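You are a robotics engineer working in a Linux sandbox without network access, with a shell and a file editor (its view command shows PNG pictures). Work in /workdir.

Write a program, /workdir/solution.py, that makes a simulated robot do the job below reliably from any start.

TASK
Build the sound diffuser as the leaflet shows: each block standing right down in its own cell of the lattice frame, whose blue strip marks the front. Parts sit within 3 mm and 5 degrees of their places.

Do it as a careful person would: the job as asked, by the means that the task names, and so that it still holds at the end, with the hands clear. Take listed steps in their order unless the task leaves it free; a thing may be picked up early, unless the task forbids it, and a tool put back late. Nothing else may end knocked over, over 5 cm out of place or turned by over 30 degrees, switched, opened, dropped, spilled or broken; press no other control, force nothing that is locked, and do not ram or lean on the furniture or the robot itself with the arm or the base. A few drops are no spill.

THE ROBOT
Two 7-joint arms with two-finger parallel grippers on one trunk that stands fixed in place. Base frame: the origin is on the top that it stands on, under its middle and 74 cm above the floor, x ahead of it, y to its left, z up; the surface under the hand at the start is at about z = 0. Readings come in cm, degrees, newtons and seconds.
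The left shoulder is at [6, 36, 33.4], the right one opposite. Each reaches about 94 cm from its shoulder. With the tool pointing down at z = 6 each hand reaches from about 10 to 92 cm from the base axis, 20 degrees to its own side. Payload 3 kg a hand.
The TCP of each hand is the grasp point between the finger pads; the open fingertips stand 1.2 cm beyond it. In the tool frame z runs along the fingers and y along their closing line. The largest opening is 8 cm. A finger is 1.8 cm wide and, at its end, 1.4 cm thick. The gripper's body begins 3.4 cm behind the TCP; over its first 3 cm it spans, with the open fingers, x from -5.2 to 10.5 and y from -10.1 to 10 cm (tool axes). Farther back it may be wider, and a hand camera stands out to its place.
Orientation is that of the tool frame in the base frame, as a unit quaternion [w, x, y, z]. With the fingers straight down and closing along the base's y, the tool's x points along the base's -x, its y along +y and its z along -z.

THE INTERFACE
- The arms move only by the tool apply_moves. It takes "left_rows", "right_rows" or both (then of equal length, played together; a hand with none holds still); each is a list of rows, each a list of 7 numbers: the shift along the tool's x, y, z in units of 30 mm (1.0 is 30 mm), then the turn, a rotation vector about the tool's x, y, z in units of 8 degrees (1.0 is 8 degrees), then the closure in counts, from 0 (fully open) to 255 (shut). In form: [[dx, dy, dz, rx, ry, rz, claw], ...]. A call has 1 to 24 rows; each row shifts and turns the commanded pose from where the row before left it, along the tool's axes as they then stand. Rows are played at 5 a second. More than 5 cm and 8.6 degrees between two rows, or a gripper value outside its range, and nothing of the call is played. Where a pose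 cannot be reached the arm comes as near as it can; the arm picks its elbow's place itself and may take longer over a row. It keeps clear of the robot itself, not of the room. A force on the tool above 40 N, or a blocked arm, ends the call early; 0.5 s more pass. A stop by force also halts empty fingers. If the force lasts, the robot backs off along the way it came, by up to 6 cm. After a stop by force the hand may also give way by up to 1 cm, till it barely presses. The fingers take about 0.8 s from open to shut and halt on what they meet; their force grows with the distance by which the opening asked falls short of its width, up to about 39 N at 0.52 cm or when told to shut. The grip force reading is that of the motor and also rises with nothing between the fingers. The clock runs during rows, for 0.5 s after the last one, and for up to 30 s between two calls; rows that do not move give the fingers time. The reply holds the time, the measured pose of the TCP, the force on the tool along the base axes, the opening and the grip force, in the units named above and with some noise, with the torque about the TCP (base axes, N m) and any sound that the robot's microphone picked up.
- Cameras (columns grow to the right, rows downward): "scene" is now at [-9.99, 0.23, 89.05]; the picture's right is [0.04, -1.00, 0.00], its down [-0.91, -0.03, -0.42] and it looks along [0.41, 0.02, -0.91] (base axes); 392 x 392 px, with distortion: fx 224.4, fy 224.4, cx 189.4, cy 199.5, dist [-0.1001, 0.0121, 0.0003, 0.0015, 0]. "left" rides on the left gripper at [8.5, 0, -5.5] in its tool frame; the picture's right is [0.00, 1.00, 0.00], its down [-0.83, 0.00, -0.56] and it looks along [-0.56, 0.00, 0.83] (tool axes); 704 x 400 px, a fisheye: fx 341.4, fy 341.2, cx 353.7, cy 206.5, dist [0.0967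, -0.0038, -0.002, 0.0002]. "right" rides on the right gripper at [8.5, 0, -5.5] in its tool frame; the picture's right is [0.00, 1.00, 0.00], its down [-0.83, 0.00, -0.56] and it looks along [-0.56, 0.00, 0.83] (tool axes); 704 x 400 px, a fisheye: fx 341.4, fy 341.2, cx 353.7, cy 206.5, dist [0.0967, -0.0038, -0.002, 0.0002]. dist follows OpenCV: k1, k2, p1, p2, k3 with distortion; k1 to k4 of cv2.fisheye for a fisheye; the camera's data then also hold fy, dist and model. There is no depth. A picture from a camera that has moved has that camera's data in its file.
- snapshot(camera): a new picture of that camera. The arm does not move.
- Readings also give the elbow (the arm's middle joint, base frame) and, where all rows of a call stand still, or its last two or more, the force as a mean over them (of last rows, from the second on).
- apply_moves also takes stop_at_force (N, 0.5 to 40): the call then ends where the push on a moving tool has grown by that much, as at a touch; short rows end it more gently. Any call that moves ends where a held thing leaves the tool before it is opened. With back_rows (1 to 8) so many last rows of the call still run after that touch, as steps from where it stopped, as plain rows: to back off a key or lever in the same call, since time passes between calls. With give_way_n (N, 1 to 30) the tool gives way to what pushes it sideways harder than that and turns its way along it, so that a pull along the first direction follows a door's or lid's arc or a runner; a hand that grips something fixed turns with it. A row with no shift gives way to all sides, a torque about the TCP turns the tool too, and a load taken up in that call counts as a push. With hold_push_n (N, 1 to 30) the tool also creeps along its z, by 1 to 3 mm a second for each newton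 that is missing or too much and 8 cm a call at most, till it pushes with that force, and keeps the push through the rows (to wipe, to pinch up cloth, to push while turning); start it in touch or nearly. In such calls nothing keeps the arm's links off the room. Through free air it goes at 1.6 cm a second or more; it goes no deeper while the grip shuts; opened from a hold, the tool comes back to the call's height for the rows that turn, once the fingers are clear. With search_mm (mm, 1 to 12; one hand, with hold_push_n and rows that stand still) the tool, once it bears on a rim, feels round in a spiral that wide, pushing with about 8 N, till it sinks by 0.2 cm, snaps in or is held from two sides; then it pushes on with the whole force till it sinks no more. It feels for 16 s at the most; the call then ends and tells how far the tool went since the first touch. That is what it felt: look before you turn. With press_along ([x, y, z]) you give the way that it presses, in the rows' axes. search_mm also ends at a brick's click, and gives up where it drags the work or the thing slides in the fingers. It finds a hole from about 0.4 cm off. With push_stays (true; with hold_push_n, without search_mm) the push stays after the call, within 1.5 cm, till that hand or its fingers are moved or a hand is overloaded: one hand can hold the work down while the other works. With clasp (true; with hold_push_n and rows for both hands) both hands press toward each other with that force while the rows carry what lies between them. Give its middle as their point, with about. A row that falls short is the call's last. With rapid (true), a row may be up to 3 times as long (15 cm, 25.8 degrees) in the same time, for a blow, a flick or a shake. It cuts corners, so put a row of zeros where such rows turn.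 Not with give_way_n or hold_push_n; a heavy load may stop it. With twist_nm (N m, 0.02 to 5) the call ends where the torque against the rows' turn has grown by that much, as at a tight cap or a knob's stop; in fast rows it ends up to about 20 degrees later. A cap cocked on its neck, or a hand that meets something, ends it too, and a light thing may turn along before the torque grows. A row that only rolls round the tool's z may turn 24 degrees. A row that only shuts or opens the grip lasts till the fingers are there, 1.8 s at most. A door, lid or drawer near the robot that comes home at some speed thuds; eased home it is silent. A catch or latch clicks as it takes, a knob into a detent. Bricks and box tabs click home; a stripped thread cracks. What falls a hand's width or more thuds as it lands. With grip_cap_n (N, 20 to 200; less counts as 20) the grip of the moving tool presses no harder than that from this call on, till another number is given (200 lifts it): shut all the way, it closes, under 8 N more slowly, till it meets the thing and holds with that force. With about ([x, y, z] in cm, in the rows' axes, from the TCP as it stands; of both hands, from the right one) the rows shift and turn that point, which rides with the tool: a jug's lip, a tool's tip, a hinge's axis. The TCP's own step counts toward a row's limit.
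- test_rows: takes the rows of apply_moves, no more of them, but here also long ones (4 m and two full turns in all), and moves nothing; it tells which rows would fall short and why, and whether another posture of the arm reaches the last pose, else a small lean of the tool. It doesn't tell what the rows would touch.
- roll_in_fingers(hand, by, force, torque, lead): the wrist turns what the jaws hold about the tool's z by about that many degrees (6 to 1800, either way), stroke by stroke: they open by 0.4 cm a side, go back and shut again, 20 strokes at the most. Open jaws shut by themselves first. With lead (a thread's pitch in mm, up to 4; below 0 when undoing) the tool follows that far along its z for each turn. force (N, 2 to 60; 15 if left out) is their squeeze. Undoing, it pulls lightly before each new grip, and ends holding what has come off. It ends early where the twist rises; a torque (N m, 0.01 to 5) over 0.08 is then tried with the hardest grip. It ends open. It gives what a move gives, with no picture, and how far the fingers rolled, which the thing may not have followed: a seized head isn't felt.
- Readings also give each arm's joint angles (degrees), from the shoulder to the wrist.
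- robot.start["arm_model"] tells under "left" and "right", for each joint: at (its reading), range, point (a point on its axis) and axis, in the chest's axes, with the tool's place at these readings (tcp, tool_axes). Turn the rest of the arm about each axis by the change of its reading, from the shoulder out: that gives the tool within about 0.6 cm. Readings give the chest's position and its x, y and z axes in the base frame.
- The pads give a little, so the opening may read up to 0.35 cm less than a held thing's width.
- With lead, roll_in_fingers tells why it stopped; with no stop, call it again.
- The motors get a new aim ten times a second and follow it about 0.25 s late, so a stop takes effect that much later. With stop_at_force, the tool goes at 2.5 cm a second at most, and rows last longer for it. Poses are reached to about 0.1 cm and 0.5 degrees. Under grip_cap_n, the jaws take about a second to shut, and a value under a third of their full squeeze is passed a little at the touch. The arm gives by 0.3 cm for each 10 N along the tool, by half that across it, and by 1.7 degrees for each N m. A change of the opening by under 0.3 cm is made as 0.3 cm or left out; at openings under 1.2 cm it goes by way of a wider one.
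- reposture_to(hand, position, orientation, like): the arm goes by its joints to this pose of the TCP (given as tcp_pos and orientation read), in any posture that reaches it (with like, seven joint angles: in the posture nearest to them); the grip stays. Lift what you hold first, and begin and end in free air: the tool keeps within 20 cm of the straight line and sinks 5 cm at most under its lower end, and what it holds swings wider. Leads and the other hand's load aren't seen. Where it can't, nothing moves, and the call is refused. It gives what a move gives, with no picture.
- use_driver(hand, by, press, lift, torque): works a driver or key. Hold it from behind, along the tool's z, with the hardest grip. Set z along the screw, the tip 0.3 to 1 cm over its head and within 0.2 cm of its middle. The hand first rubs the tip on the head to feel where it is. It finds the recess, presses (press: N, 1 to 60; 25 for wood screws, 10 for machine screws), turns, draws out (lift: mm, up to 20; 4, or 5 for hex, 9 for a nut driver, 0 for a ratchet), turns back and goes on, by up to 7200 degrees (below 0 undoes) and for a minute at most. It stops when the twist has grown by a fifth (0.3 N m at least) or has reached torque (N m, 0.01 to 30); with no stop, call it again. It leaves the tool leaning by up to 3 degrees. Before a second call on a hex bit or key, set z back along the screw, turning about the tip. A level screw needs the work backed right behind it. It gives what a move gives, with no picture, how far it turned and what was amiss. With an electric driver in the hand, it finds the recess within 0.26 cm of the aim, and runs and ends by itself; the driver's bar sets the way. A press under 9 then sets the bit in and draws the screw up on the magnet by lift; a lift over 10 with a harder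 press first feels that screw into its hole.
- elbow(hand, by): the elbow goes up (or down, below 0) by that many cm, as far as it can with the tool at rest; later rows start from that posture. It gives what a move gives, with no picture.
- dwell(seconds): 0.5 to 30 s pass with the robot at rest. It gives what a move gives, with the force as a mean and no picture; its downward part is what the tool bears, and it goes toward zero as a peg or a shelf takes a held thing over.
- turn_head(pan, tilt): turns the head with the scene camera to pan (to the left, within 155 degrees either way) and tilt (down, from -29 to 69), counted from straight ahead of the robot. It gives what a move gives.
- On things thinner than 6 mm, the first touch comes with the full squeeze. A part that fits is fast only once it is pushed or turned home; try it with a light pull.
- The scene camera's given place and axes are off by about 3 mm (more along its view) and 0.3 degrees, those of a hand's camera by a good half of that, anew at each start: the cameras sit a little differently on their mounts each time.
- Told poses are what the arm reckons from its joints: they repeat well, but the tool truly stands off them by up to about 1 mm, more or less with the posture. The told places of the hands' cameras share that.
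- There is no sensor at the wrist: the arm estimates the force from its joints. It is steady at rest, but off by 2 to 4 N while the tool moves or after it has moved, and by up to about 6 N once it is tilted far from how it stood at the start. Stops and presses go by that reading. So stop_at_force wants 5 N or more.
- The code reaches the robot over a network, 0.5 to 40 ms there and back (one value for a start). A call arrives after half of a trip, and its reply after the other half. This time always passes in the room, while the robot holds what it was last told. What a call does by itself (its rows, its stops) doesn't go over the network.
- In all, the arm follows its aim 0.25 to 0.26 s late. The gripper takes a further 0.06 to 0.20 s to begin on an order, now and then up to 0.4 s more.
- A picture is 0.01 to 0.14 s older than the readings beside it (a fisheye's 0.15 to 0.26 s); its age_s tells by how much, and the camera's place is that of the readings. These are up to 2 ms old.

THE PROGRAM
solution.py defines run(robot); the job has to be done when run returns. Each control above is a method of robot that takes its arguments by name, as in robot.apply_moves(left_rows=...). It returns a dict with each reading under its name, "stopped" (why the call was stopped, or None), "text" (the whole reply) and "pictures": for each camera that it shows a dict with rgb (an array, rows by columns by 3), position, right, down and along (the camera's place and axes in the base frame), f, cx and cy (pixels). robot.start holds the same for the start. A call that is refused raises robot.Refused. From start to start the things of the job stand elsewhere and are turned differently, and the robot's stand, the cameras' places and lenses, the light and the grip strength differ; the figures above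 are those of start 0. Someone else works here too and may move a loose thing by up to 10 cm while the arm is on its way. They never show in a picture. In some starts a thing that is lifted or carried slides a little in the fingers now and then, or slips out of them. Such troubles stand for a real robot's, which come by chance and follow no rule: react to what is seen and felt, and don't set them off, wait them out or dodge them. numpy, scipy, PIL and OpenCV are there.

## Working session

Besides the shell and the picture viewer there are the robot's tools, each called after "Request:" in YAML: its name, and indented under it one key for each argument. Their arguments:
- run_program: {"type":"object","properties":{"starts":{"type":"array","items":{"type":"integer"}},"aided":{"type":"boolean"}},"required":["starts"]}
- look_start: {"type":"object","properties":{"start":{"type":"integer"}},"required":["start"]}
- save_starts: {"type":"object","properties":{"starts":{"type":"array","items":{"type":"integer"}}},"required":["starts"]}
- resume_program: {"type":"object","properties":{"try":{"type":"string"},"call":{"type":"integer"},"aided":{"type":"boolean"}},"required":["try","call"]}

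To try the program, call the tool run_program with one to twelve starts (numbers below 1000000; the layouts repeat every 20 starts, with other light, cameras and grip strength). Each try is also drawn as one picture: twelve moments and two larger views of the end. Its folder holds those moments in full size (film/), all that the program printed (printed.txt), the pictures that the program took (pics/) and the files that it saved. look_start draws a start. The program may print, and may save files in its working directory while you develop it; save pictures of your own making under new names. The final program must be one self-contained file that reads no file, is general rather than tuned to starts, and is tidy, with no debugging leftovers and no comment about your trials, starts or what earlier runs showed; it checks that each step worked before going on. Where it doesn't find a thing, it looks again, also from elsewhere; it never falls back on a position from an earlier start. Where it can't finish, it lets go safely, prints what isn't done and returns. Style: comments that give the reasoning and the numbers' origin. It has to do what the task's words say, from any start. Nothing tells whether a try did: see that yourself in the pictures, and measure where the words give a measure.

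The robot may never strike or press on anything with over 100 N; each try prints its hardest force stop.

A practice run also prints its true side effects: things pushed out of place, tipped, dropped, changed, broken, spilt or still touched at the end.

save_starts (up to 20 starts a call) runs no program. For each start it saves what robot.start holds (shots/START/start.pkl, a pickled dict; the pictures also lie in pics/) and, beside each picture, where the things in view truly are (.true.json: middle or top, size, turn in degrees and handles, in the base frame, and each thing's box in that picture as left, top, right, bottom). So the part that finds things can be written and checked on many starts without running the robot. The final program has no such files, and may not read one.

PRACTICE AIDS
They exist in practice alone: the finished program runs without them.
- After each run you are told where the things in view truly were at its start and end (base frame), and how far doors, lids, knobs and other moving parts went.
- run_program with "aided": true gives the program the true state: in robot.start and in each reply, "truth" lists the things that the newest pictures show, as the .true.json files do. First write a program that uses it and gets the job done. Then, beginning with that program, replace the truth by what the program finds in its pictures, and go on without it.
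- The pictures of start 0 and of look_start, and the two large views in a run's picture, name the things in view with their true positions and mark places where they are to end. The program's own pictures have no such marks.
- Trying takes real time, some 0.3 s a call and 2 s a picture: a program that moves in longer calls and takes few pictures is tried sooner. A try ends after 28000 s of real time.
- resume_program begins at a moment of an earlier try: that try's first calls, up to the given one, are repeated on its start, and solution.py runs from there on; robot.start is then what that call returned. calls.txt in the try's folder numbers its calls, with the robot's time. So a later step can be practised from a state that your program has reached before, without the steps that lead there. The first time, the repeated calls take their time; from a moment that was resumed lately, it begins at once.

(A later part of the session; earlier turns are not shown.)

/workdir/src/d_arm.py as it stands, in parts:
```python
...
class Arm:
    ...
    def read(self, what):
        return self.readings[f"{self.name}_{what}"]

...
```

```bash
cd /workdir && cat src/c_blocks.py
```

```text
# ---------------------------------------------------------------- the blocks

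DBG = [] #DEV
@functools.lru_cache
def border_samples(colour):
    """Points along the border of a block's faces: place, face normal, outward, along."""
    half, axis, samples = np.array([SIDE, SIDE, LENGTH[colour]]) / 2, np.eye(3), []
    for normal, outward, along in itertools.permutations(range(3)):
        for a, b in itertools.product((-1, 1), repeat=2):
            for at in np.linspace(0.7 - half[along], half[along] - 0.7, 4 if along < 2 else 6):
                place = half * (a * axis[normal] + b * axis[outward]) + at * axis[along]
                samples.append((place, a * axis[normal], b * axis[outward], axis[along]))
    return np.array(samples).transpose(1, 0, 2)


def evidence(colour, places, axes, views, others, inset):
    """For each of many poses of a block, two figures up to 1: how far its colour is right just inside
    the borders of its faces, and how much more the picture changes across them than within."""
    border, normals, outwards = (part @ axes.transpose(0, 2, 1) for part in border_samples(colour)[:3])
    border = border + places[:, None]
    # White's shaded faces look like the table; of any block, one face looks up by 0.58 or more.
    telling = normals[..., 2] > (0.55 if colour == "white" else -1)
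    sums = np.zeros((4, len(places)))
    for view in views:
        weight = (normals * unit(view.pose.place - border)).sum(2)
        used = weight > 0.1
        used[used] = view.sees((border - inset * outwards)[used], others)
        deep, inner, outer = (view.hues_at(border[used] + step * inset * outwards[used]) for step in (-2.5, -1, 1))
        change = (np.abs(inner - outer) - np.abs(inner - deep)) @ [1, 0.7, 0.7]
        tone, edge = np.zeros((2, *used.shape))
        tone[used], edge[used] = likeness(colour, inner - view.table), np.clip(change / 0.2, -0.5, 1)
        sums += (np.array([tone * telling, telling, edge, np.ones_like(edge)]) * weight * used).sum(2)
    return sums[0] / (sums[1] + 2), sums[2] / (sums[3] + 4)       # what is hardly seen cannot score high


def block_scores(colour, places, axes, views, others, inset=0.3):
    tone, edge = evidence(colour, places, axes, views, others, inset)
    return tone * (0.3 + 0.7 * edge)


def block_score(block, views, others):
    return block_scores(block.colour, block.pose.place[None], block.pose.axes[None], views, others, 0.2)[0]


def fit_block(block, views, others, spread, reaches=(0.5, 0.3, 0.15, 0.1), axes=np.eye(3)):
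    """Fit a block to the edges in the pictures. Returns it, and the share of edges borne out.

    spread says how far it may shift along and turn about the axes; reaches are in cm.
    """
    border, normals, outwards, alongs = border_samples(block.colour)

    def moved(values):
        return Pose(block.pose.place + axes @ values[:3], turned(*axes @ values[3:]) @ block.pose.axes)

    def misses(values):
        pose = moved(values)
        return np.concatenate([edges.misses(view.project(pose.apply(places))) for view, places, edges in measured])

    values = np.zeros(6)
    for reach in reaches:
        pose, measured, pixels = moved(values), [], 0
        for view in views:
            to_eye = unit(view.pose.place - pose.apply(border)) @ pose.axes
            facing, next_facing = (normals * to_eye).sum(1)[:, None], (outwards * to_eye).sum(1)[:, None]
            # The edges are rounded: an outline lies where the line of sight grazes the rounding.
            bulge = np.where(next_facing < 0, facing * outwards - next_facing * normals, normals + outwards)
            places = border + ROUNDING * (unit(bulge) - normals - outwards)
            # An edge between two faces counts once, and only if both look wide enough to part it
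            # from the outline.
            used = ((facing > 0) & ((next_facing < 0) | ((next_facing > 0.15) & (facing > next_facing))))[:, 0]
            used &= view.sees(pose.apply(places), others)
            if used.any():
                pixels = max(2, round(reach * view.focal[0] / np.linalg.norm(view.pose.place - pose.place)))
                measured.append((view, places[used], Edges(
                    view, pose.apply(places[used]), 0.3 * alongs[used] @ pose.axes.T,
                    outwards[used] @ pose.axes.T, pixels)))
        if not measured:
            return block, 0.0
        weights = np.concatenate([edges.weight for _, _, edges in measured])
        values = adjust(misses, weights, values, spread, pixels / 2)
    share = (weights * (np.abs(misses(values)) < 1.2)).sum() / max(len(weights), 16)
    DBG[:] = [measured, misses(values), weights] #DEV
    return Block(block.colour, moved(values)), share


LEAST_QUALITY = 0.3
STANDS = (1.0, 1.0, 0.1, 0.3, 0.3, 15.0)     # the spread of a block that stands on something level


def fit_held(held, tool, view, others):
    """A held block's pose in the tool's frame.

    It may have slid and turned between the pads, so all such poses are tried; the best few are fitted.
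    """
    x, z, pitch = (part.ravel() for part in np.meshgrid(np.arange(-2.4, 2.5, 0.2), np.arange(-0.8, 3.1, 0.2),
                                                        np.arange(-39, 40, 3)))
    turns = Rotation.from_rotvec(np.outer(pitch, [0, 1, 0]), degrees=True).as_matrix()
    places, axes = turns @ held.pose.place + np.c_[x, 0 * x, z], turns @ held.pose.axes
    pinched = (np.abs(np.einsum("ni,nij->nj", [0, 0, 0.9] - places, axes)) < held.half + 0.4).all(1)
    places, axes = tool.apply(places[pinched]), tool.axes @ axes[pinched]
    scores = evidence(held.colour, places, axes, [view], others, 0.15)[1]
    starts = [held.carried_by(tool)]
    for _ in range(8):
        best = scores.argmax()
        starts.append(Block(held.colour, Pose(places[best], axes[best])))
        apart = np.linalg.norm(places - places[best], axis=1) + 2 * np.linalg.norm(axes - axes[best], axis=(1, 2))
        scores[apart < 0.8] = -1
    fits = []
    for start in starts:
        # The pads leave it free in their plane only.
        block, share = fit_block(start, [view], others, (0.3, 0.05, 0.3, 0.5, 2, 0.5), (0.25, 0.15, 0.1), tool.axes)
        edge = evidence(held.colour, block.pose.place[None], block.pose.axes[None], [view], others, 0.1)[1][0]
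        # Wrong poses can score nearly as high, turned ones above all when only an end face shows. So
        # the pose known before gives way only to a clearly better one.
        turn = np.linalg.norm(rotation_vector(block.pose.axes @ starts[0].pose.axes.T))
        fits.append((block, (share + edge) / 2 + 0.1 * (start is starts[0]) - min(turn / 150, 0.15)))
    FITS[:] = fits #DEV
    return max(fits, key=lambda fit: fit[1])[0].carried_by(tool.inverse())
FITS = [] #DEV


def top_is_wrong(block, views, others):
    """Whether the pictures show the place of a block's top well, and not in the block's colour."""
    x, y = grid(*[np.linspace(-1.2, 1.2, 5)] * 2)
    points = block.pose.apply(np.stack([x, y, block.half[2] + 0 * x], -1))
    tones = np.concatenate([likeness(block.colour, view.hues_at(points) - view.table)[view.sees(points, others)]
                            for view in views])
    note("top", block.colour, len(tones), tones.mean() if len(tones) else 0) #DEV
    return len(tones) >= 25 and tones.mean() < 0.05


def best_standing(colour, foot, views, others, reach):
    """The best upright pose within reach of a foot point."""
    steps = np.linspace(-reach, reach, 5)
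    poses = [Block.standing(colour, foot + [x, y, 0], heading).pose
             for x, y, heading in itertools.product(steps, steps, range(0, 90, 15))]
    places, axes = np.array([pose.place for pose in poses]), np.array([pose.axes for pose in poses])
    return Block(colour, poses[block_scores(colour, places, axes, views, others).argmax()])


def confirm(block, views, others, spread=STANDS):
    """The block fitted to the pictures, and how well its edges and its colour bear that out."""
    block, share = fit_block(block, views, others, spread)
    return block, share * block_score(block, views, others)


def find_standing(colour, views, others, count):
    """Up to count blocks of a colour that stand on the table, besides the things already known."""
    x, y = grid(np.arange(-6, 62, 0.4), np.arange(-48, 48, 0.4))
    tops = np.stack([x, y, LENGTH[colour] + 0 * x], -1)
    total, seen = 0, 0.3
    for view in views:
        sees = view.sees(tops)
        total, seen = total + sees * likeness(colour, view.hues_at(tops) - view.table), seen + sees
    # A top is a patch of its colour, not a wide field of it like the floor beyond the table.
    promise = cv2.GaussianBlur(cv2.blur(total / seen, (7, 7)), (0, 0), 1.5) - cv2.blur(total / seen, (31, 31))
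    guesses = []
    while promise.max() > 0.25 and len(guesses) < 24:
        foot = tops.reshape(-1, 3)[promise.argmax()] * [1, 1, 0]
        promise[np.hypot(x - foot[0], y - foot[1]) < 2.2] = 0
        if clearance([Box(Pose(foot + 2.5 * UP), [1.0, 1.0, 1.0])], others) > 0:
            guess = best_standing(colour, foot, views, others, 1.0)
            guesses.append((block_score(guess, views, others), guess))
    found = []
    for _, guess in sorted(guesses, key=lambda pair: -pair[0]):
        if len(found) < count and clearance([guess], others + found) > -0.8:
            block, quality = confirm(guess, views, others + found)
            block.q = quality #DEV
            if quality > LEAST_QUALITY:
                found.append(block)
    return found


def likely_points(colour, views, others, near):
    """Points in space that look like this colour in all pictures, the likeliest first."""
    points = np.stack(np.meshgrid(np.arange(-6.0, 62), np.arange(-48.0, 49), np.arange(1.0, 20), indexing="ij"), -1)
    total, seen = 0, 0.5
    for view in views:
        sees = view.sees(points, others)
        total, seen = total + sees * likeness(colour, view.hues_at(points) - view.table), seen + sees
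    promise = gaussian_filter((total / seen) ** 2, 0.8) / (1 + np.linalg.norm(points - near, axis=-1) / 25)
    while promise.max() > 0.03:
        point = points.reshape(-1, 3)[promise.argmax()]
        promise[np.linalg.norm(points - point, axis=-1) < 5] = 0
        yield point


def find_fallen(colour, point, views, others, random):
    """The block, in any pose, that takes in a point and is borne out best, and its quality.

    Many poses are drawn, half of them flat on a face, and then ever closer ones round the best.
    """
    half, count = np.array([SIDE, SIDE, LENGTH[colour]]) / 2, 2000
    flat = (Rotation.from_rotvec(np.outer(random.uniform(0, np.pi, count), UP))
            * Rotation.from_rotvec(np.outer(random.random(count) < 0.75, [0, np.pi / 2, 0])))
    turns = Rotation.concatenate([flat, Rotation.random(count, random)])
    places = point - turns.apply(random.uniform(-1, 1, (2 * count, 3)) * half)
    for inset, shift, swing in ((0.8, 0.7, 10), (0.6, 0.5, 8), (0.5, 0.4, 6), (0.4, 0.25, 4), (0.3, 0.15, 2), (0.3, 0, 0)):
        axes = turns.as_matrix()
        places[:, 2] = np.maximum(places[:, 2], np.abs(axes[:, 2]) @ half)      # not under the table
        best = np.argsort(-block_scores(colour, places, axes, views, others, inset))[:40].repeat(16)
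        fresh = (np.arange(len(best)) % 16 > 0)[:, None]
        places = places[best] + fresh * random.normal(0, shift, (len(best), 3))
        turns = Rotation.from_rotvec(fresh * random.normal(0, swing, (len(best), 3)), degrees=True) * turns[best]
    fits = [confirm(Block(colour, Pose(place, axes)), views, others, (1, 1, 1, 10, 10, 10))
            for place, axes in zip(places[::64], turns.as_matrix()[::64])]
    # Two blocks cannot be in one place: that is a known block seen again.
    blocks = [box for box in others if isinstance(box, Block)]
    return max(((block, quality * (clearance([block], blocks) > -0.6)) for block, quality in fits),
               key=lambda fit: fit[1])


def bare_spots(views, known):
    """Places on the table, 3 cm apart, with nothing unknown within 7 cm: there it has its own hue."""
    x, y = grid(np.arange(-4.0, 62), np.arange(-48.0, 49))
    points = np.stack([x, y, 0 * x], -1)
    seen = np.array([view.sees(points, known, 1.5) for view in views])
    hues = np.array([view.hues_at(points) - view.table for view in views])
    odd = (seen & (np.abs(hues[..., 1] - hues[..., 0]) > 0.25)).sum(0) > seen.sum(0) / 2
    bare = cv2.distanceTransform(np.pad(~odd, 1).astype(np.uint8), cv2.DIST_L2, 3)[1:-1, 1:-1] > 7
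    return points[bare & (x % 3 == 0) & (y % 3 == 0)]
```

```bash
cd /workdir && sed -n 1,330p src/e_job.py
```

```text
# ---------------------------------------------------------------- the job

TABLE = Box.between([-100, -100, -5], [100, 100, 0])
# The camera mast's round foot, its neck, the plate that juts out over it, its pole; the arms' feet.
ROBOT_PARTS = [Box.between([-5, -4.6, 0], [4.6, 4.6, 5]), Box.between([-5, -2.7, 0], [4.6, 2.7, 10.3]),
               Box.between([-6, -2.7, 7.5], [8.1, 2.7, 10.5]), Box(Pose([-4, 0, 45], turned(y=-8)), [2.5, 2.0, 36]),
               *(Box(Pose([3, SHOULDER[1] * side, 15]), [10, 8, 15]) for side in (1, -1))]
LEAST_ROOM = 0.25                 # the hand's box model and the fitted poses are good to about this
LET_GO = 4.8                      # the opening that frees a block without touching its neighbours
STAND_OFF = 4.2                   # backed off this far from the deepest grip, the tips are 1 cm over the block
CARRY_ROOM = 3.0                  # round a carried block, as it may slide in the fingers
TIPS_TOGETHER = 1.2               # the opening at which both fingertips bear on a block's top
ATTEMPTS = 20                     # moves and recoveries that one block may take

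# hold is the tool's pose in the block's axes, and the hand comes in and leaves along away. in_way are
# the loose blocks that must go first. The purpose is to "seat" the block, to "stand" or "lay" it on a
# spot aside, or to "drag" it by the stroke.
Grasp = collections.namedtuple("Grasp", "purpose merit arm block hold away opening in_way stroke",
                               defaults=[np.zeros(3)])


class GiveUp(Exception):
    """The job cannot be finished."""


def holds_on(block):
    """The ways to have a block between the fingers: (turn of its axes, TCP, pitch, opening, merit)."""
    half = block.half[2]
    for turn in LIKE_TURNS:
        upward = (block.pose @ turn).axes[2]
        if block.lean < 25:
            # A deep grip outlasts a slide; a shallow one keeps the hand over taller neighbours.
            # Deeper than 2 cm, the block's top leaves the camera's picture.
            points = [((0, 0, half - depth), merit) for depth, merit
                      in ((2.0, 0.8), (1.5, 0.7), (1.0, 0.4), (0.6, 0.1), (0.2, -0.5)) if upward[2] > 0]
        else:
            points = [((rise * np.sign(upward[0]), 0, along), merit) for along in (half - 1.5, 0.0)
                      for rise, merit in ((0.8, 0.5), (1.8, -0.7))]
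        for (point, merit), pitch, opening in itertools.product(points, range(-120, 121, 12), (5.6, 4.7)):
            yield turn, point, pitch, opening, merit + 0.25 * (opening - 5.6)


def upward(pose):
    """As steeply up as the fingers can go without moving sideways against what is between them."""
    closing = pose.axes[:, 1]
    return unit(UP - closing * closing[2])


class Job:
    def __init__(self, robot):
        self.robot = robot
        self.arms = [Arm(robot, "left"), Arm(robot, "right")]
        self.arm = self.arms[0]           # the one at work
        self.frame = self.plan = None
        self.fixed, self.loose, self.placed, self.spots = list(ROBOT_PARTS), [], {}, []
        self.held = None                  # the block in the fingers, in the tool's frame
        self.last_seen = np.zeros(3)      # where the block in work was last known to be
        self.kept_free = []               # the room that a grasp needs which waits for a block to be moved
        self.standable = {}               # what can_stand has found out since the last move
        self.tried = []                   # the poses of all grasps so far
        self.random = np.random.default_rng(0)

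    def obstacles(self, but=None):
        return [box for box in [*self.fixed, *self.loose, *self.placed.values()] if box is not but]

    def forearm_is_clear(self, arm, pose):
        """With the hand tilted, the forearm comes down among tall things. The robot itself it avoids unasked."""
        return clearance([arm.forearm_end(pose)], self.obstacles()[len(ROBOT_PARTS):], 1.0) > 0

    def free_cells(self, colour):
        return [cell for cell in self.plan if self.plan[cell] == colour and cell not in self.placed]

    def to_do(self):
        return [colour for colour in LENGTH for _ in self.free_cells(colour)]

    def missing(self, colour):
        return len(self.free_cells(colour)) - sum(block.colour == colour for block in self.loose)

    def seated(self, cell, frame=None):
        """The block that belongs in a cell, where it belongs."""
        colour = self.plan[cell]
        middle = [(1.5 - cell[0]) * PITCH, (1.5 - cell[1]) * PITCH, FLOOR + LENGTH[colour] / 2]
        return Block(colour, (frame or self.frame) @ Pose(middle))

    def is_seated(self, block, cell):
        """The task allows 3 mm and 5 degrees; a block caught on the rim stands 1.5 cm too high."""
        return np.linalg.norm(block.pose.place - self.seated(cell).pose.place) < 0.3 and block.lean < 3.5

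    # ------------------------------------------------------------ getting about

    def route(self, goal, lowest, by_middle):
        """Up or down, across, and down: the lowest clear way to a pose, or None."""
        start, obstacles = self.arm.pose, [TABLE, *self.obstacles()]
        hand = hand_boxes(SIDE if self.held else FULL_OPENING)
        margins = [1.5 if isinstance(box, Block) else 0.2 for box in obstacles]   # fixed boxes are generous

        def clear(pose):
            return ((gaps(carried(hand, pose), obstacles, 1.5) >= margins).all() and self.forearm_is_clear(self.arm, pose)
                    and not (self.held and clearance([self.held.carried_by(pose)], obstacles) < CARRY_ROOM - 0.2))

        for height in np.arange(max(lowest, goal.place[2]), 46, 1.5):
            first, last = start.at_height(height), goal.at_height(height)
            corners = [[30, 0]] if by_middle else [[start.place[0], goal.place[1]], [goal.place[0], start.place[1]]]
            ways = [[first, Pose([*corner, height], end.axes), last] for corner in corners for end in (goal, start)]
            for way in ways if by_middle else [[first, last], *ways]:
                if clear(first) and all(clear(pose) for a, b in zip(way, way[1:])
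                                        for pose in self.arm.between(a, b, 2.0)):
                    return [*way, goal]
        return None

    def way_to(self, goal, *then):
        """A clear route to a pose, if the arm can go along it and on through some more poses."""
        for lowest, by_middle in ((0, False), (0, True), (30, False)):
            way = self.route(goal, lowest, by_middle)
            if way and self.arm.reaches([*way, *then]):
                return way
        return None

    def take_turn(self, arm):
        """Only one arm is over the table at a time."""
        self.arm.get_ready()
        if arm is not self.arm:
            self.arm.park()
            self.arm = arm
            arm.get_ready()

    def looks_from(self, goals):
        """Pictures from those of some poses that the arm can get to."""
        for goal in goals:
            way = self.way_to(goal)
            if way:
                self.arm.follow(way)
                yield self.arm.look()

    def overlook(self, arm):
        """Two pictures from high up, which take in the middle and this arm's half of the table."""
        self.take_turn(arm)
        return [arm.look(), *self.looks_from([camera_pose([30, 26 * arm.side, 43], -90 * arm.side, 25)])]

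    def look_round(self, point):
        """Up to three close pictures of a place, from different sides."""
        aimed = Pose([point[0], point[1], 0])
        poses = [aimed @ Pose(axes=turned(z=heading)) @ camera_pose([-10, 0, max(point[2], 6) + 22], 0, 10)
                 for heading in range(0, 360, 45)]
        self.take_turn(min(self.arms, key=lambda arm: sorted(map(arm.strain, poses))[4] + 0.2 * (arm is not self.arm)))
        poses = sorted((pose for pose in poses if self.arm.strain(pose) < 1.2), key=self.arm.wrist)
        return list(itertools.islice(self.looks_from(poses[::2] + poses[1::2]), 3))

    # ------------------------------------------------------------ getting to know the scene

    def seek_frame(self, views):
        elsewhere = (camera_pose([x, y, 40], heading, 15) for x, y, heading in ((18, 0, 0), (30, -12, 90), (42, 0, 180)))
        self.frame = next(filter(None, map(find_frame, itertools.chain(views, self.looks_from(elsewhere)))), None)
        if not self.frame:
            raise GiveUp("the frame was not found")
        lattice = 2 * PITCH + WALL / 2
        self.fixed += carried([Box.between([-lattice, -lattice, 0], [lattice, lattice, RIM]),
                               Box.between([-JIG_HALF, -JIG_HALF, 0], [JIG_HALF, JIG_HALF, JIG_TOP]),
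                               *itertools.starmap(Box.between, SURROUNDINGS)], self.frame)

    def read_leaflet(self):
        for view in self.looks_from(self.frame @ camera_pose([x, y, z], 0, pitch) for x, y, z, pitch
                                    in ((3, -12, 33, 0), (0, -4, 34, 0), (-4, -10, 36, -10), (6, -18, 36, 5))):
            reading = read_plan(view, self.frame)
            if reading:
                self.plan, sheet = reading
                self.fixed.append(sheet)
                return
        raise GiveUp("the leaflet could not be read")

    def calibrate_arm(self, high_view):
        """Pictures of the lattice from all round, with the fingertips 3 cm over the tallest block."""
        arm, views = self.arm, [high_view]
        for turn in (0, 25):
            views += self.looks_from(
                self.frame @ Pose(axes=turned(z=turn)) @ camera_pose([x, y * arm.side, 22], heading * arm.side)
                for x, y, heading in ((11, 0, -180), (0, 12, -90), (-11, 0, 0), (-6, -9, 30)))
            mount, offset, share = calibrate(views, self.frame, [])
            note("calib", len(views), mount.place, rotation_vector(mount.axes), offset.apply(self.frame.place) - self.frame.place, rotation_vector(offset.axes), share) #DEV
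            if len(views) > 3 and share > 0.6:
                arm.mount, arm.offset = mount, offset
                return
        raise GiveUp(f"the {arm.name} camera's pictures do not fit the lattice")

    def prepare(self):
        for arm in self.arms:
            arm.draw_back()
        self.arms[1].park()
        overviews = []
        for arm in self.arms:
            views = self.overlook(arm)
            if not self.frame:
                self.seek_frame(views)
                self.read_leaflet()
            self.calibrate_arm(views[0])
            for view in views:
                view.pose = arm.offset @ view.told @ arm.mount
            overviews += views
        for colour in ("teal", "orange", "black", "white"):     # the plainest first: they hide the others
            self.loose += find_standing(colour, overviews, self.obstacles(), 4)
        note("loose", [(b.colour[0], b.pose.place[:2].round(1).tolist(), round(float(b.q), 2)) for b in self.loose]) #DEV
        self.last_seen = self.frame.place
        self.hunt(overviews)
        self.spots = bare_spots(overviews, self.obstacles())

    def survey(self):
        """Look over the table again: keep the loose blocks that are where they were, and hunt for the rest."""
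        views = [view for arm in sorted(self.arms, key=lambda arm: arm is not self.arm) for view in self.overlook(arm)]
        for block in list(self.loose):
            fitted, quality = confirm(block, views, self.obstacles(but=block))
            if quality < LEAST_QUALITY:
                note("gone", block.colour, block.pose.place, quality) #DEV
                self.loose.remove(block)
            else:
                block.pose = fitted.pose
        self.hunt(views)
        upset = [cell for cell, block in self.placed.items() if top_is_wrong(block, views, self.obstacles(but=block))]
        for cell in upset:
            note("UPSET", cell) #DEV
            self.last_seen = self.placed.pop(cell).pose.place
            self.hunt(views)

    def hunt(self, overviews):
        """Find the blocks that are missing, however they lie, by close looks at all that has their colour."""
        close = {}

        def views_near(point):
            place = next((place for place in close if np.hypot(*(point - place)[:2]) < 8), tuple(point))
            if place not in close:
                close[place] = self.look_round(point)
            return close[place]

        for colour in ("teal", "orange", "black", "white"):
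            for _ in range(self.missing(colour)):
                views = overviews + views_near(self.last_seen)
                for point in itertools.islice(likely_points(colour, views, self.obstacles(), self.last_seen), 6):
                    block, quality = find_fallen(colour, point, overviews + views_near(point), self.obstacles(), self.random)
                    note("hunt", colour, point, block.pose.place, "lean", block.lean, "q", quality, len(views_near(point))) #DEV
                    if quality > LEAST_QUALITY:
                        cells = [cell for cell in self.free_cells(colour) if self.is_seated(block, cell)]
                        if cells:
                            self.placed[cells[0]] = self.seated(cells[0])
                        else:
                            self.loose.append(block)
                        break

    # ------------------------------------------------------------ choosing

    def room(self, boxes, but=None):
        """The loose blocks that are in the way of some boxes, and the room (up to 1 cm) without those."""
        obstacles = [TABLE, *self.obstacles(but)]
        gap = gaps(boxes, obstacles, 1.0)
        in_way = {box for box, room in zip(obstacles, gap) if room < LEAST_ROOM and box in self.loose}
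        return in_way, min(room for box, room in zip(obstacles, gap) if box not in in_way)

    def settings(self, arm, held, but=None):
        """The ways to seat a held block in a free cell, the best first: (merit, cell, pose, in_way)."""
        ways = []
        for cell in self.free_cells(held.colour):
            seated = self.seated(cell)
            covering = {block for block in self.loose if block is not but and clearance([seated], [block]) < 0}
            for pose in (seated.pose @ turn @ held.pose.inverse() for turn in LIKE_TURNS):
                # Tilted further, the camera no longer sees both the block's top and a side.
                if pose.tilt < 28 and (strain := arm.strain(pose.at_height(12))) < 1.5:
                    in_way, room = self.room(carried(hand_boxes(LET_GO), pose), but)
                    if room > LEAST_ROOM and self.forearm_is_clear(arm, pose):
                        ways.append((room - strain - 2 * len(in_way | covering), cell, pose, in_way | covering))
        return sorted(ways, key=lambda way: -way[0])

    def grasps(self, block):
        """All grasps of a block that nothing hinders but other loose blocks. Each extra carry costs 2."""
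        to_seat = block.colour == self.to_do()[0]
        settings = functools.cache(lambda arm, point, pitch: self.settings(
            arm, Block(block.colour, tool_pose(point, 0, pitch).inverse()), block) if to_seat and abs(pitch) < 28 else [])
        for turn, point, pitch, opening, merit in holds_on(block):
            grip = tool_pose(point, 0, pitch)
            pose, hand = block.pose @ turn @ grip, hand_boxes(opening)
            if pose.tilt > 62 or clearance(carried(hand[4:], pose), [block]) < LEAST_ROOM:
                continue
            # Under something that juts out, the hand has to come in along its fingers.
            for away in (upward(pose), -pose.axes[:, 2]):
                shifts = (0 * UP, away * STAND_OFF, away * STAND_OFF + UP * 4)
                in_way, room = self.room([box for shift in shifts for box in carried(hand, pose.shifted(shift))], block)
                if room > LEAST_ROOM:
                    break
            else:
                continue
            stands_up = abs(pitch) <= 60 and clearance(carried(hand, grip.shifted(UP * block.half[2])), [TABLE]) > 0.3
            merit += room - 2 * len(in_way) - max(pose.tilt, abs(pitch) * stands_up) / 30
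            for arm in self.arms:
                strain = arm.strain(pose.shifted(away * STAND_OFF))
                if strain > 1.8 or not self.forearm_is_clear(arm, pose):
                    continue
                for seating, _, _, hindering in settings(arm, point, pitch)[:1]:
                    yield Grasp("seat", merit - strain + min(seating - 0.6, 0), arm, block, turn @ grip, away,
                                opening, in_way | hindering)
                stands = stands_up and (block.lean < 25 or self.can_stand(arm, block.colour, pitch))
                purpose, cost = ("stand", 2.5) if stands else ("lay", 6)
                yield Grasp(purpose, merit - strain - cost, arm, block, turn @ grip, away, opening, in_way)

    def strokes(self, block):
        """The straight ways on which a block can slide into the open, in steps of 2 cm: for each
        direction a list of (stroke, how much less hemmed in it lies there, loose blocks on the way)."""
        obstacles = self.obstacles(but=block)
        before = gaps([block], obstacles, 12.0)
        for heading in range(0, 360, 15):
            steps, in_way = [], set()
            for stroke in np.outer(np.arange(2, 25, 2), self.frame.axes @ turned(z=heading)[:, 0]):
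                gap = gaps([block.carried_by(Pose(stroke))], obstacles, 12.0)
                in_way = in_way | set(itertools.compress(obstacles, gap < np.minimum(before, 0.5) - 0.3))
                if not in_way <= set(self.loose):
                    break
                steps.append((stroke, sum(np.exp(-max(was, 0) / 4) - np.exp(-max(now, 0) / 4) for box, was, now
                                          in zip(obstacles, before, gap) if box in self.fixed), in_way))
            yield steps

    def drags(self, block):
        """All ways to draw a block into the open with the fingertips pressed on its top."""
        hand, directions = hand_boxes(TIPS_TOGETHER), list(self.strokes(block))
        for along, heading, pitch in itertools.product((0, 1, -1), range(0, 360, 45), (0, 15, -15, 30, -30)):
            pose = tool_pose(block.pose.apply([0, 0, along * (block.half[2] - 2)]), self.frame.heading + heading, pitch)
            while clearance(carried(hand, pose), [block]) < 0:
                pose = pose.shifted(UP * 0.2)
            for arm, steps in itertools.product(self.arms, directions):
                under_hand = set()
                for stroke, gain, in_way in [(0 * UP, 0, set()), *steps]:
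                    there = pose.shifted(stroke)
                    hindering, room = self.room(carried(hand, there), block)
                    strain, under_hand = arm.strain(there), under_hand | hindering
```

```bash
cd /workdir && sed -n 331,641p src/e_job.py; cat dev/lib.py
```

```text
                    if room < LEAST_ROOM + 0.3 or strain > 1.5 or not self.forearm_is_clear(arm, there):
                        break
                    if gain > 0.1:
                        merit = (4 * gain - np.linalg.norm(stroke) / 20 - abs(pitch) / 60 - abs(along) / 2 - strain
                                 - len(in_way | under_hand))
                        yield Grasp("drag", merit, arm, block, block.pose.inverse() @ pose, UP, TIPS_TOGETHER,
                                    in_way | under_hand, stroke)

    def ranked(self, blocks):
        """All grasps of some blocks, the best first, and after them all drags."""
        def rank(grasp):
            # If the block is still here after a grasp from this side, that one failed: prefer another.
            pose = grasp.block.pose @ grasp.hold
            near = [tried for tried in self.tried if np.abs(tried.place - pose.place).max() < 3]
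            merit = grasp.merit - 2 * sum(pose.distance(tried) < 3 for tried in near)
            # Among grasps of about the same merit, the arm at work comes first.
            return -(merit // 0.6), grasp.arm is not self.arm, -merit

        yield from sorted((grasp for block in blocks for grasp in self.grasps(block)), key=rank)
        yield from sorted((grasp for block in blocks for grasp in self.drags(block)), key=rank)

    def choose(self, blocks, waiting=()):
        """The best grasp of one of some blocks, or of what stands in its way; with the route to it."""
        out_of_reach, stuck = [], set(waiting)
        for grasp in self.ranked(blocks):
            pose = grasp.block.pose @ grasp.hold
            end = pose.shifted(grasp.stroke)
            if grasp.in_way & stuck or any(arm is grasp.arm and end.distance(other) < 1.2 for arm, other in out_of_reach):
                continue
            self.take_turn(grasp.arm)
            near = pose.shifted(grasp.away * STAND_OFF)
            hover = near.at_height(max(16.0, near.place[2] + 3))
            way = self.way_to(hover, near, pose, end, near.shifted(grasp.stroke), hover.shifted(grasp.stroke))
            if not way:
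                out_of_reach.append((grasp.arm, end))
                continue
            note("choose", grasp.arm.name, grasp.block.colour, grasp.block.pose.place, round(pose.heading), "tilt", round(pose.tilt), "depth", grasp.block.half[2] - abs(grasp.hold.place[2]), grasp.opening, "merit", grasp.merit, grasp.purpose, grasp.stroke[:2] if grasp.stroke.any() else "", "in_way", len(grasp.in_way), "failed", len(out_of_reach)) #DEV
            if not grasp.in_way:
                return grasp, way
            choice = len(waiting) < 3 and self.choose(grasp.in_way, (*waiting, grasp.block))
            if choice:
                self.kept_free += [box for there in (pose, end) for box in carried(hand_boxes(grasp.opening), there)]
                return choice
            stuck |= grasp.in_way
        return None

    # ------------------------------------------------------------ taking

    def sight(self, block):
        """Look at a loose block, and bring its pose up to date. Tells whether it is there."""
        view, others = self.arm.look(), self.obstacles(but=block)
        fitted, share = fit_block(block, [view], others, STANDS)
        note("sight", (fitted.pose.place - block.pose.place) * 10, rotation_vector(fitted.pose.axes @ block.pose.axes.T), round(share, 2)) #DEV
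        keep("sight", block=block, others=others) #DEV
        if share > 0.5:
            block.pose = fitted.pose
        return share > 0.35

    def approach(self, grasp, way):
        """Bring the fingers to just over a block. Returns the tool's pose for the grasp, as last seen."""
        arm, block = self.arm, grasp.block
        self.last_seen = block.pose.place
        arm.grip(FULL_OPENING)
        arm.follow(way)
        self.sight(block)
        arm.grip(grasp.opening)
        self.tried.append(block.pose @ grasp.hold)
        arm.follow([self.tried[-1].shifted(grasp.away * STAND_OFF)], feel=9)
        # Someone may have moved it while the hand came down.
        if not self.sight(block):
            self.loose.remove(block)
            raise Trouble("the block is not where it was")
        return block.pose @ grasp.hold

    def drag(self, grasp, way):
        """Draw a block out of a place where the fingers cannot get round it, and see where it ends up."""
        arm, pose = self.arm, self.approach(grasp, way)
        arm.follow([pose.shifted(UP * 1.5)], feel=8)
        arm.move(pose.shifted(-UP * 0.8), feel=6, stride=0.3)
        # The arm gives by 0.3 cm for 10 N, so this is the press that it keeps through the stroke.
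        arm.move(arm.pose.shifted(-UP * 0.3))
        arm.move(arm.pose.shifted(grasp.stroke), feel=20, stride=1.1)
        self.loose.remove(grasp.block)
        self.last_seen = arm.pose.place
        arm.follow([arm.pose.shifted(UP * STAND_OFF)])
        self.survey()

    def take(self, grasp, way):
        arm, block, pose = self.arm, grasp.block, self.approach(grasp, way)
        arm.follow([pose.shifted(grasp.away * (STAND_OFF - 0.5)), pose], feel=8)
        arm.grip(0)
        self.loose.remove(block)
        if not arm.holds_block:
            raise Trouble("the fingers did not close on the block")
        self.held = block.carried_by(arm.pose.inverse())
        arm.follow([arm.pose.shifted(grasp.away * STAND_OFF)])

    def measure(self):
        """Bring the held block's pose up to date. Returns the picture, or None if the block has slid."""
        view, old = self.arm.look(), self.held
        keep("measure", block=self.held.carried_by(self.arm.pose), others=self.obstacles(), frame=self.frame) #DEV
        self.held = fit_held(self.held, self.arm.pose, view, self.obstacles())
        share = max(f[1] for f in FITS) #DEV
        note("measure", "SLID" if self.held.pose.distance(old.pose) > 0.5 else "", self.held.pose.place, "chg", (self.held.pose.place - old.pose.place) * 10, rotation_vector(self.held.pose.axes @ old.pose.axes.T), round(share, 2)) #DEV
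        return view if self.held.pose.distance(old.pose) < 0.8 else None

    def aligned(self, target):
        """The tool's pose that brings the held block to a pose, by the least turn."""
        return min((target @ turn @ self.held.pose.inverse() for turn in LIKE_TURNS),
                   key=lambda pose: np.linalg.norm(pose.axes - self.arm.pose.axes))

    def let_go(self):
        self.held, self.last_seen = None, self.arm.pose.place
        self.arm.grip(max(LET_GO, min(self.arm.opening + 0.8, FULL_OPENING)))
        self.arm.follow([self.arm.pose.shifted(upward(self.arm.pose) * (STAND_OFF + 0.3))])

    # ------------------------------------------------------------ setting aside

    def restings(self, arm, held, standing):
        """All ways to set a held block down on a spot, standing or lying: (merit, block, tool's pose)."""
        obstacles = self.obstacles() + self.kept_free
        rest = Pose(UP * held.half[2]) if standing else Pose(UP * SIDE / 2, turned(y=90))
        holds = [Pose(axes=turned(z=heading)) @ rest for heading in range(0, 180, 30)]
        holds = [(hold, hold @ turn @ held.pose.inverse()) for hold in holds for turn in LIKE_TURNS]
        holds = [(hold, pose) for hold, pose in holds if pose.tilt < 65 and abs(pose.axes[2, 1]) < 0.5
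                 and clearance(carried(hand_boxes(LET_GO), pose), [TABLE]) > LEAST_ROOM]
        for spot in self.spots:
            space = clearance([Box(Pose(spot + UP), [1, 1, 1])], obstacles, 11.0)      # up to half a hand's width
            for hold, pose in holds if space > 2 else ():
                block, pose = Block(held.colour, hold.shifted(spot)), pose.shifted(spot)
                if ((strain := arm.strain(pose)) < 0.8 and self.forearm_is_clear(arm, pose)
                        and clearance([block, *carried(hand_boxes(LET_GO), pose)], obstacles, 1.1) > 1.0):
                    yield space / 4 - 3 * strain, block, pose

    def can_stand(self, arm, colour, pitch):
        """Whether an arm has a spot to stand up a block that it grips near the end at some pitch."""
        if (arm, colour, pitch) not in self.standable:
            held = Block(colour, tool_pose([0, 0, LENGTH[colour] / 2 - 1.0], 0, pitch).inverse())
            self.standable[arm, colour, pitch] = any(self.restings(arm, held, True))
        return self.standable[arm, colour, pitch]

    def best_restings(self):
        """Standing if the grip allows it; else lying where the next grasp can stand it up; else anyhow."""
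        def ranked(standing):
            return [way[1:] for way in sorted(self.restings(self.arm, self.held, standing), key=lambda way: -way[0])]

        yield from ranked(True)
        lying = ranked(False)
        yield from ((block, pose) for block, pose in lying[:100] if any(
            grasp.purpose == "stand" and grasp.merit > -3.6 for grasp in self.grasps(block)))
        yield from lying

    def carry_aside(self):
        """Bring the held block over a spot. Returns it as it is to rest there."""
        out_of_reach = []
        for block, pose in self.best_restings():
            if all(pose.distance(other) > 7 for other in out_of_reach):
                way = self.way_to(pose.shifted(UP * CARRY_ROOM), pose)
                if way:
                    note("aside", block.pose.place, round(block.lean), round(pose.heading), round(pose.tilt), "failed", len(out_of_reach)) #DEV
                    dev_drop(self, way) #DEV
                    self.arm.follow(way)
                    return block
                out_of_reach.append(pose)
        self.put_down()
        raise Trouble("there is no spot to set the block down")

    def put_down(self):
        """Lower the held block where the hand is, till it rests, and let go."""
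        self.arm.move(self.arm.pose.at_height(FINGERTIP), feel=7, stride=1.0)
        self.let_go()

    def set_aside(self):
        """Set the held block down where there is room, upright if the grip allows it."""
        for _ in range(3):
            block = self.carry_aside()
            if self.measure():
                break
        arm, pose = self.arm, self.aligned(block.pose)
        arm.follow([pose.shifted(UP * 2)], feel=8)
        arm.move(pose.shifted(-UP * 0.8), feel=7, stride=0.3)
        note("down", self.held.carried_by(arm.pose).pose.place - block.pose.place) #DEV
        self.let_go()
        if not self.sight(block):
            raise Trouble("the block did not stay where it was set down")
        self.loose.append(block)

    # ------------------------------------------------------------ setting in

    def carry_to_cell(self):
        """Bring the held block over a free cell of its colour, if this grip allows that. Tells which."""
        for _, cell, goal, in_way in self.settings(self.arm, self.held):
            around = [block.top[2] for other, block in self.placed.items()
                      if max(abs(other[0] - cell[0]), abs(other[1] - cell[1])) == 1]
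            way = not in_way and self.way_to(goal.shifted(UP * (max([RIM, *around]) + CARRY_ROOM - FLOOR)), goal)
            if way:
                note("carry", cell, round(goal.heading), "height", way[0].place[2], len(way), "merit", _) #DEV
                dev_drop(self, way) #DEV
                self.arm.follow(way)
                return cell
        return None

    def lower_into(self, cell):
        """Line the held block up by a picture of it and of the lattice, and lower it. Tells if it went in."""
        arm, view = self.arm, self.measure()
        if not view:
            return False
        frame = frame_as_seen(view, self.frame, [self.held.carried_by(arm.pose), *self.loose, *self.placed.values()])
        goal = self.aligned(self.seated(cell, frame).pose)
        foot = min((self.held.top, self.held.foot), key=lambda end: goal.apply(end)[2])
        arm.follow([goal.at_height(arm.pose.place[2])])
        arm.trim(goal, foot)
        if not arm.move(arm.pose.at_height(goal.place[2] + RIM + 0.4 - FLOOR), feel=8):
            return False
        arm.trim(goal, foot)
        # The aim lies under the cell's floor, so that the move always ends by touch.
        arm.move(arm.pose.at_height(goal.place[2] - 1.3), feel=7, stride=0.3)
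        note("foot", arm.pose.apply(foot), (arm.pose.apply(foot) - self.seated(cell).foot) * 10) #DEV
        if arm.pose.apply(foot)[2] > FLOOR + 0.5:
            arm.feel_in()
            note("foot2", arm.pose.apply(foot), (arm.pose.apply(foot) - self.seated(cell).foot) * 10) #DEV
        return arm.pose.apply(foot)[2] < RIM - 0.8

    def set_in(self):
        """Seat the held block. Tells whether it is out of the hand."""
        for _ in range(4):
            cell = self.carry_to_cell()
            if not cell:
                break
            if self.lower_into(cell):
                self.let_go()
                view, others = self.arm.look(), self.obstacles()
                block, share = fit_block(self.seated(cell), [view], others, (0.2, 0.2, 0.5, 1, 1, 3))
                keep("placed", block=self.seated(cell), others=others, frame=self.frame) #DEV
                note("placed", (block.pose.place - self.seated(cell).pose.place) * 10, block.lean, share) #DEV
                if share < 0.4 or not self.is_seated(block, cell):
                    raise Trouble("the block does not stand right in its cell")
                self.placed[cell] = self.seated(cell)
                return True
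        return False

    # ------------------------------------------------------------ the whole

    def recover(self):
        """After a trouble, get the hand empty and up, and find out where everything is."""
        if self.held and self.arm.holds_block:
            self.arm.follow([self.arm.pose.shifted(UP * CARRY_ROOM)])
            self.measure()
            self.set_aside()
        elif self.arm.claw == SHUT:
            self.let_go()
        self.survey()

    def step(self, colour):
        """Seat one block of a colour, or do one of the moves that lead to that."""
        self.kept_free, self.standable = [], {}
        blocks = [block for block in self.loose if block.colour == colour]
        # A block that has fallen comes first, before more are seated round it and hem it in.
        fallen = [block for block in blocks if min(block.foot[2], block.top[2]) > 1]
        choice = self.choose(fallen) or self.choose([block for block in blocks if block not in fallen])
        if not choice:
            raise Trouble(f"no {colour} block can be taken")
        grasp, way = choice
        if grasp.purpose == "drag":
            self.drag(grasp, way)
        else:
            self.take(grasp, way)
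            if not (grasp.purpose == "seat" and self.set_in()):
                self.set_aside()

    def build(self):
        """Seat the colours in the leaflet's order, till a last look over the table finds all cells filled."""
        trouble, checked, attempts = None, False, collections.Counter()
        while self.to_do() or not checked:
            attempts[len(self.placed)] += 1
            if attempts[len(self.placed)] > ATTEMPTS:
                raise GiveUp(trouble or "no block could be brought to its cell")
            try:
                checked = False
                if trouble or not self.to_do():
                    self.recover()
                    checked = True
                else:
                    self.step(self.to_do()[0])
                trouble = None
            except (Trouble, self.robot.Refused) as error:
                note("TROUBLE", error) #DEV
                trouble = error

    def withdraw(self):
        """Leave the hands empty and clear of the work."""
        if self.arm.holds_block:
            with contextlib.suppress(Trouble):
                self.put_down()
        if self.arm.claw == SHUT:
            self.let_go()
        self.arm.get_ready()


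def run(robot):
    job = Job(robot)
    try:
        job.prepare()
        job.build()
    except (GiveUp, Trouble, robot.Refused) as reason:
        left_over = ", ".join(job.to_do()) if job.plan else "all sixteen"
        print(f"Not done ({reason}). Blocks that are not in their cells: {left_over or 'none known'}.")
    try:
        job.withdraw()
    except (Trouble, robot.Refused) as reason:
        print(f"The {job.arm.name} hand could not be drawn back ({reason}).")
import pickle,json,time,glob
import numpy as np
for f in sorted(glob.glob('/workdir/src/*.py')): exec(compile(open(f).read(),f,'exec'))
np.set_printoptions(linewidth=200,suppress=True,precision=2)
def tool(s,h):
    w,x,y,z=s[h+'_orientation']; return Pose(s[h+'_tcp_pos'],Rotation.from_quat([x,y,z,w]).as_matrix())
def oldview(l):
    if l[1]=='scene': return View(l[2]['pictures']['scene'])
    return View(l[2]['pictures'][l[1]],[b.carried_by(tool(l[3],l[1])) for b in hand_boxes(l[3][l[1]+'_grip_width'])[:4]])
OLD=[f'/workdir/runs/004_start{s}/log.pkl' for s in range(20,30)]+[f'/workdir/runs/005_start{s}/log.pkl' for s in [30,31,33,36,38,39]]
def note(*a): pass
def keep(*a,**k): pass
def cook(x):
    if isinstance(x,list): return [cook(y) for y in x]
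    if isinstance(x,tuple) and len(x)==3 and isinstance(x[0],str):
        if x[0]=='Block': return Block(x[1],cook(x[2]))
        if x[0]=='Box': return Box(cook(x[1]),x[2])
        if x[0]=='Pose': return Pose(x[1],x[2])
    return x
class Run:
    def __init__(s,name):
        s.name=name; s.start,s.calls=pickle.load(open(f'/workdir/runs/{name}/calls.pkl','rb'))
        s.snaps=[i+1 for i,c in enumerate(s.calls) if c[0]=='snapshot']
    def rgb(s,i): return cv2.imdecode(list(s.calls[i-1][2]['pictures'].values())[0]['rgb'],1)
    def kept(s,i,tag):
        k=s.calls[i-1][2].get('keep',{}).get(tag); return k and {a:cook(b) for a,b in k.items()}
    def tagged(s,tag): return [i for i in s.snaps if tag in s.calls[i-1][2].get('keep',{})]
    def truth(s,i): return s.calls[i-1][2].get('truth')
    def view(s,i):
        p=dict(list(s.calls[i-1][2]['pictures'].values())[0]); p['rgb']=s.rgb(i); v=View(p); k=s.kept(i,'view')
        if k: v.pose,v.fingers,v.table,v.tool=k['pose'],k['fingers'],k['table'],k['tool']
        return v
def draw(im,v,box,col=(0,255,0),sc=1):
    c=box.corners()
    for a in range(8):
        for b in (1,2,4):
            if not a&b:
                p=(v.project(c[a]+(c[a|b]-c[a])*np.linspace(0,1,12)[:,None])+0.5)*sc-0.5
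                cv2.polylines(im,[(p*16).astype(np.int32)],False,col,1,cv2.LINE_AA,4)
def mont(ims,cols,out='/tmp/m.png'):
    ims=list(ims)
    while len(ims)%cols: ims.append(ims[0]*0)
    cv2.imwrite(out,np.vstack([np.hstack(ims[i:i+cols]) for i in range(0,len(ims),cols)]))
class _Rb: start=pickle.load(open('/workdir/shots/0/start.pkl','rb'))
PLAN={(r,c):dict(T='teal',W='white',B='black',O='orange')[k] for r,row in enumerate('TWBO BOTW WBOT OTWB'.split()) for c,k in enumerate(row)}
def job_at(R,i):
    """rebuild a Job from the newest sight picture at or before call i"""
    n=max(t for t in R.tagged('sight') if t<=i); k=R.kept(n,'sight'); j=Job(_Rb); j.plan=PLAN
    j.fixed=[b for b in k['others'] if not isinstance(b,Block)]; j.frame=[b for b in j.fixed if abs(b.half[0]-JIG_HALF)<1e-6][0].pose.at_height(0)
    for b in [b for b in k['others'] if isinstance(b,Block)]+[k['block']]:
        c=[c for c in PLAN if np.linalg.norm(j.seated(c).pose.place-b.pose.place)<0.3]
        if c: j.placed[c[0]]=b
        else: j.loose.append(b)
    return j,k['block']
def refix(j):
    """bring the fixed boxes of a rebuilt job up to date"""
    sheet=[b for b in j.fixed if abs(b.half[0]-8.5)<1e-6]; f=j.frame; j.fixed=Job(_Rb).fixed
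    g=globals(); old=g['find_frame']; g['find_frame']=lambda v:f; j.seek_frame([0]); g['find_frame']=old; j.fixed+=sheet
def true_block(t):
    c=t['name'].split()[0]; return c,t
```

```bash
cd /workdir && ls runs/024_start13 | head; wc -l runs/024_start13/calls.txt; grep -n "" runs/024_start13/calls.txt | cut -c1-150 | awk 'NR>=1' | sed -n '1,3p'; python3 - <<'E'
L=open('/workdir/runs/024_start13/calls.txt').read().split('\n')
last=max(i for i,l in enumerate(L) if 'snapshot' in l)
for l in L[last-8:last+8]: print(l[:200])
E
cat dev/res.py; cat dev/sub.py; cat dev/chk.py; du -sh runs; df -h /workdir | tail -1
```

```text
calls.txt
film
film.png
pics
printed.txt
solution.py
16975 runs/024_start13/calls.txt
1:1 3.8 s apply_moves
2:2 4.8 s apply_moves
3:3 6.2 s apply_moves
203 271.9 s apply_moves
204 272.8 s apply_moves
205 272.9 s test_rows
206 274.0 s apply_moves
207 278.4 s apply_moves
208 280.3 s apply_moves
209 281.0 s apply_moves
210 282.2 s dwell
211 282.2 s snapshot
212 285.4 s apply_moves
213 286.1 s apply_moves
214 286.9 s apply_moves
215 287.6 s apply_moves
216 288.4 s apply_moves
217 289.1 s apply_moves
218 289.9 s apply_moves
# python3 dev/res.py run call [drop salt] : solution.py that resumes after that call (a survey comes first)
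exec(open('/workdir/dev/lib.py').read())
import sys,base64
from scipy.optimize import least_squares
exec(open('/workdir/dev/wrap.py').read().split('def keep')[0].split('_T = [0.0]')[1])
R=Run(sys.argv[1]); call=int(sys.argv[2]); j,b=job_at(R,call); refix(j)
hi=[i for i in R.snaps if i<R.tagged('sight')[0] and R.view(i).pose.place[2]>40][:4]; over=[]; arms=[]
for name in ('left','right'):
    V=[R.view(i) for i in R.snaps if R.calls[i-1][1]['camera']==name and i>hi[-1]+25][:14]
    def f(x): return np.concatenate([((Pose().nudged(x[6:])@v.told@Pose().nudged(x[:6])).apply(10*np.eye(3))-v.pose.apply(10*np.eye(3))).ravel() for v in V])
    r=least_squares(f,np.zeros(12)); m,o=Pose().nudged(r.x[:6]),Pose().nudged(r.x[6:]); arms.append([_raw(m),_raw(o),V[0].table]); print(name,r.cost)
    for i in hi:
        if R.calls[i-1][1]['camera']==name: v=R.view(i); v.pose=o@v.told@m; over.append(v)
j0,_=job_at(R,R.tagged('sight')[0]); refix(j0)
last=[c for c in R.calls[:call] if c[0]=='apply_moves'][-1][1]; act=0 if 'left_rows' in last else 1
S=dict(arms=arms,frame=_raw(j.frame),fixed=_raw(j.fixed),placed=list(j.placed),loose=_raw(j.loose),spots=bare_spots(over,j0.obstacles()),act=act,claw=list(last.values())[0][-1][6],plan=PLAN,last=b.pose.place)
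src="\n".join(open(f).read() for f in sorted(glob.glob('/workdir/src/*.py')))+'''
import pickle,base64
def cook(x):
    if isinstance(x,list): return [cook(y) for y in x]
    if isinstance(x,tuple):
        return Block(x[1],cook(x[2])) if x[0]=='Block' else Box(cook(x[1]),x[2]) if x[0]=='Box' else Pose(x[1],x[2])
    return x
def _prep(j):
    S=pickle.loads(base64.b64decode(%r))
    for a,k in zip(j.arms,S['arms']): a.mount,a.offset,a.table=cook(k)
    j.frame,j.fixed,j.loose,j.plan,j.spots,j.last_seen=cook(S['frame']),cook(S['fixed']),cook(S['loose']),S['plan'],S['spots'],S['last']
    j.placed={c:j.seated(c) for c in S['placed']}; j.arm=j.arms[S['act']]; j.arm.claw=S['claw']
    j.recover()
Job.prepare=_prep
''' % base64.b64encode(pickle.dumps(S))+open('/workdir/dev/wrap.py').read()
if len(sys.argv)>3: src=src.replace('DROP = 0.0','DROP = '+sys.argv[3]).replace('SALT = 0','SALT = '+sys.argv[4])
compile(src,'s','exec'); open('/workdir/solution.py','w').write(src)
def sub(fn,pairs):
    fn='/workdir/src/'+fn if '/' not in fn else fn
    s=open(fn).read()
    for a,b in pairs:
        assert s.count(a)==1,(fn,a[:70],s.count(a)); s=s.replace(a,b)
    open(fn,'w').write(s)
# python3 dev/chk.py 019 : per run: events and whether the truth last seen has all 16 in their cells
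exec(open('/workdir/dev/lib.py').read())
import sys,os
for r in sorted(glob.glob(f'/workdir/runs/{sys.argv[1]}_*'),key=os.path.getmtime):
    R=Run(os.path.basename(r)); N=open(r+'/notes.txt').read(); out=''
    if R.tagged('placed'):
        f=R.kept(R.tagged('placed')[-1],'placed')['frame']; T=[t for i in R.snaps[-4:] for t in (R.truth(i) or [])]; bad=[]
        for c,col in PLAN.items():
            p=f.apply([(1.5-c[0])*PITCH,(1.5-c[1])*PITCH,FLOOR+LENGTH[col]/2])
            if not any(t['name'].startswith(col) and np.hypot(*(p-t['centre'])[:2])<0.8 and abs(p[2]-t['centre'][2])<0.15 and min(t['tilt'],180-t['tilt'])<3 for t in T): bad.append((c,col[0]))
        out='ALL16' if not bad else f'BAD {len(bad)} {bad[:3]}'
    print(R.name,out,{k:N.count(k) for k in ('FAKEDROP','TROUBLE','slipped','SLID','aside','feel_in','UPSET','CRASH','passed its limit','blocked') if k in N})
2.6G	runs
/dev/vda        252G  4.0G   78G   5% /
```

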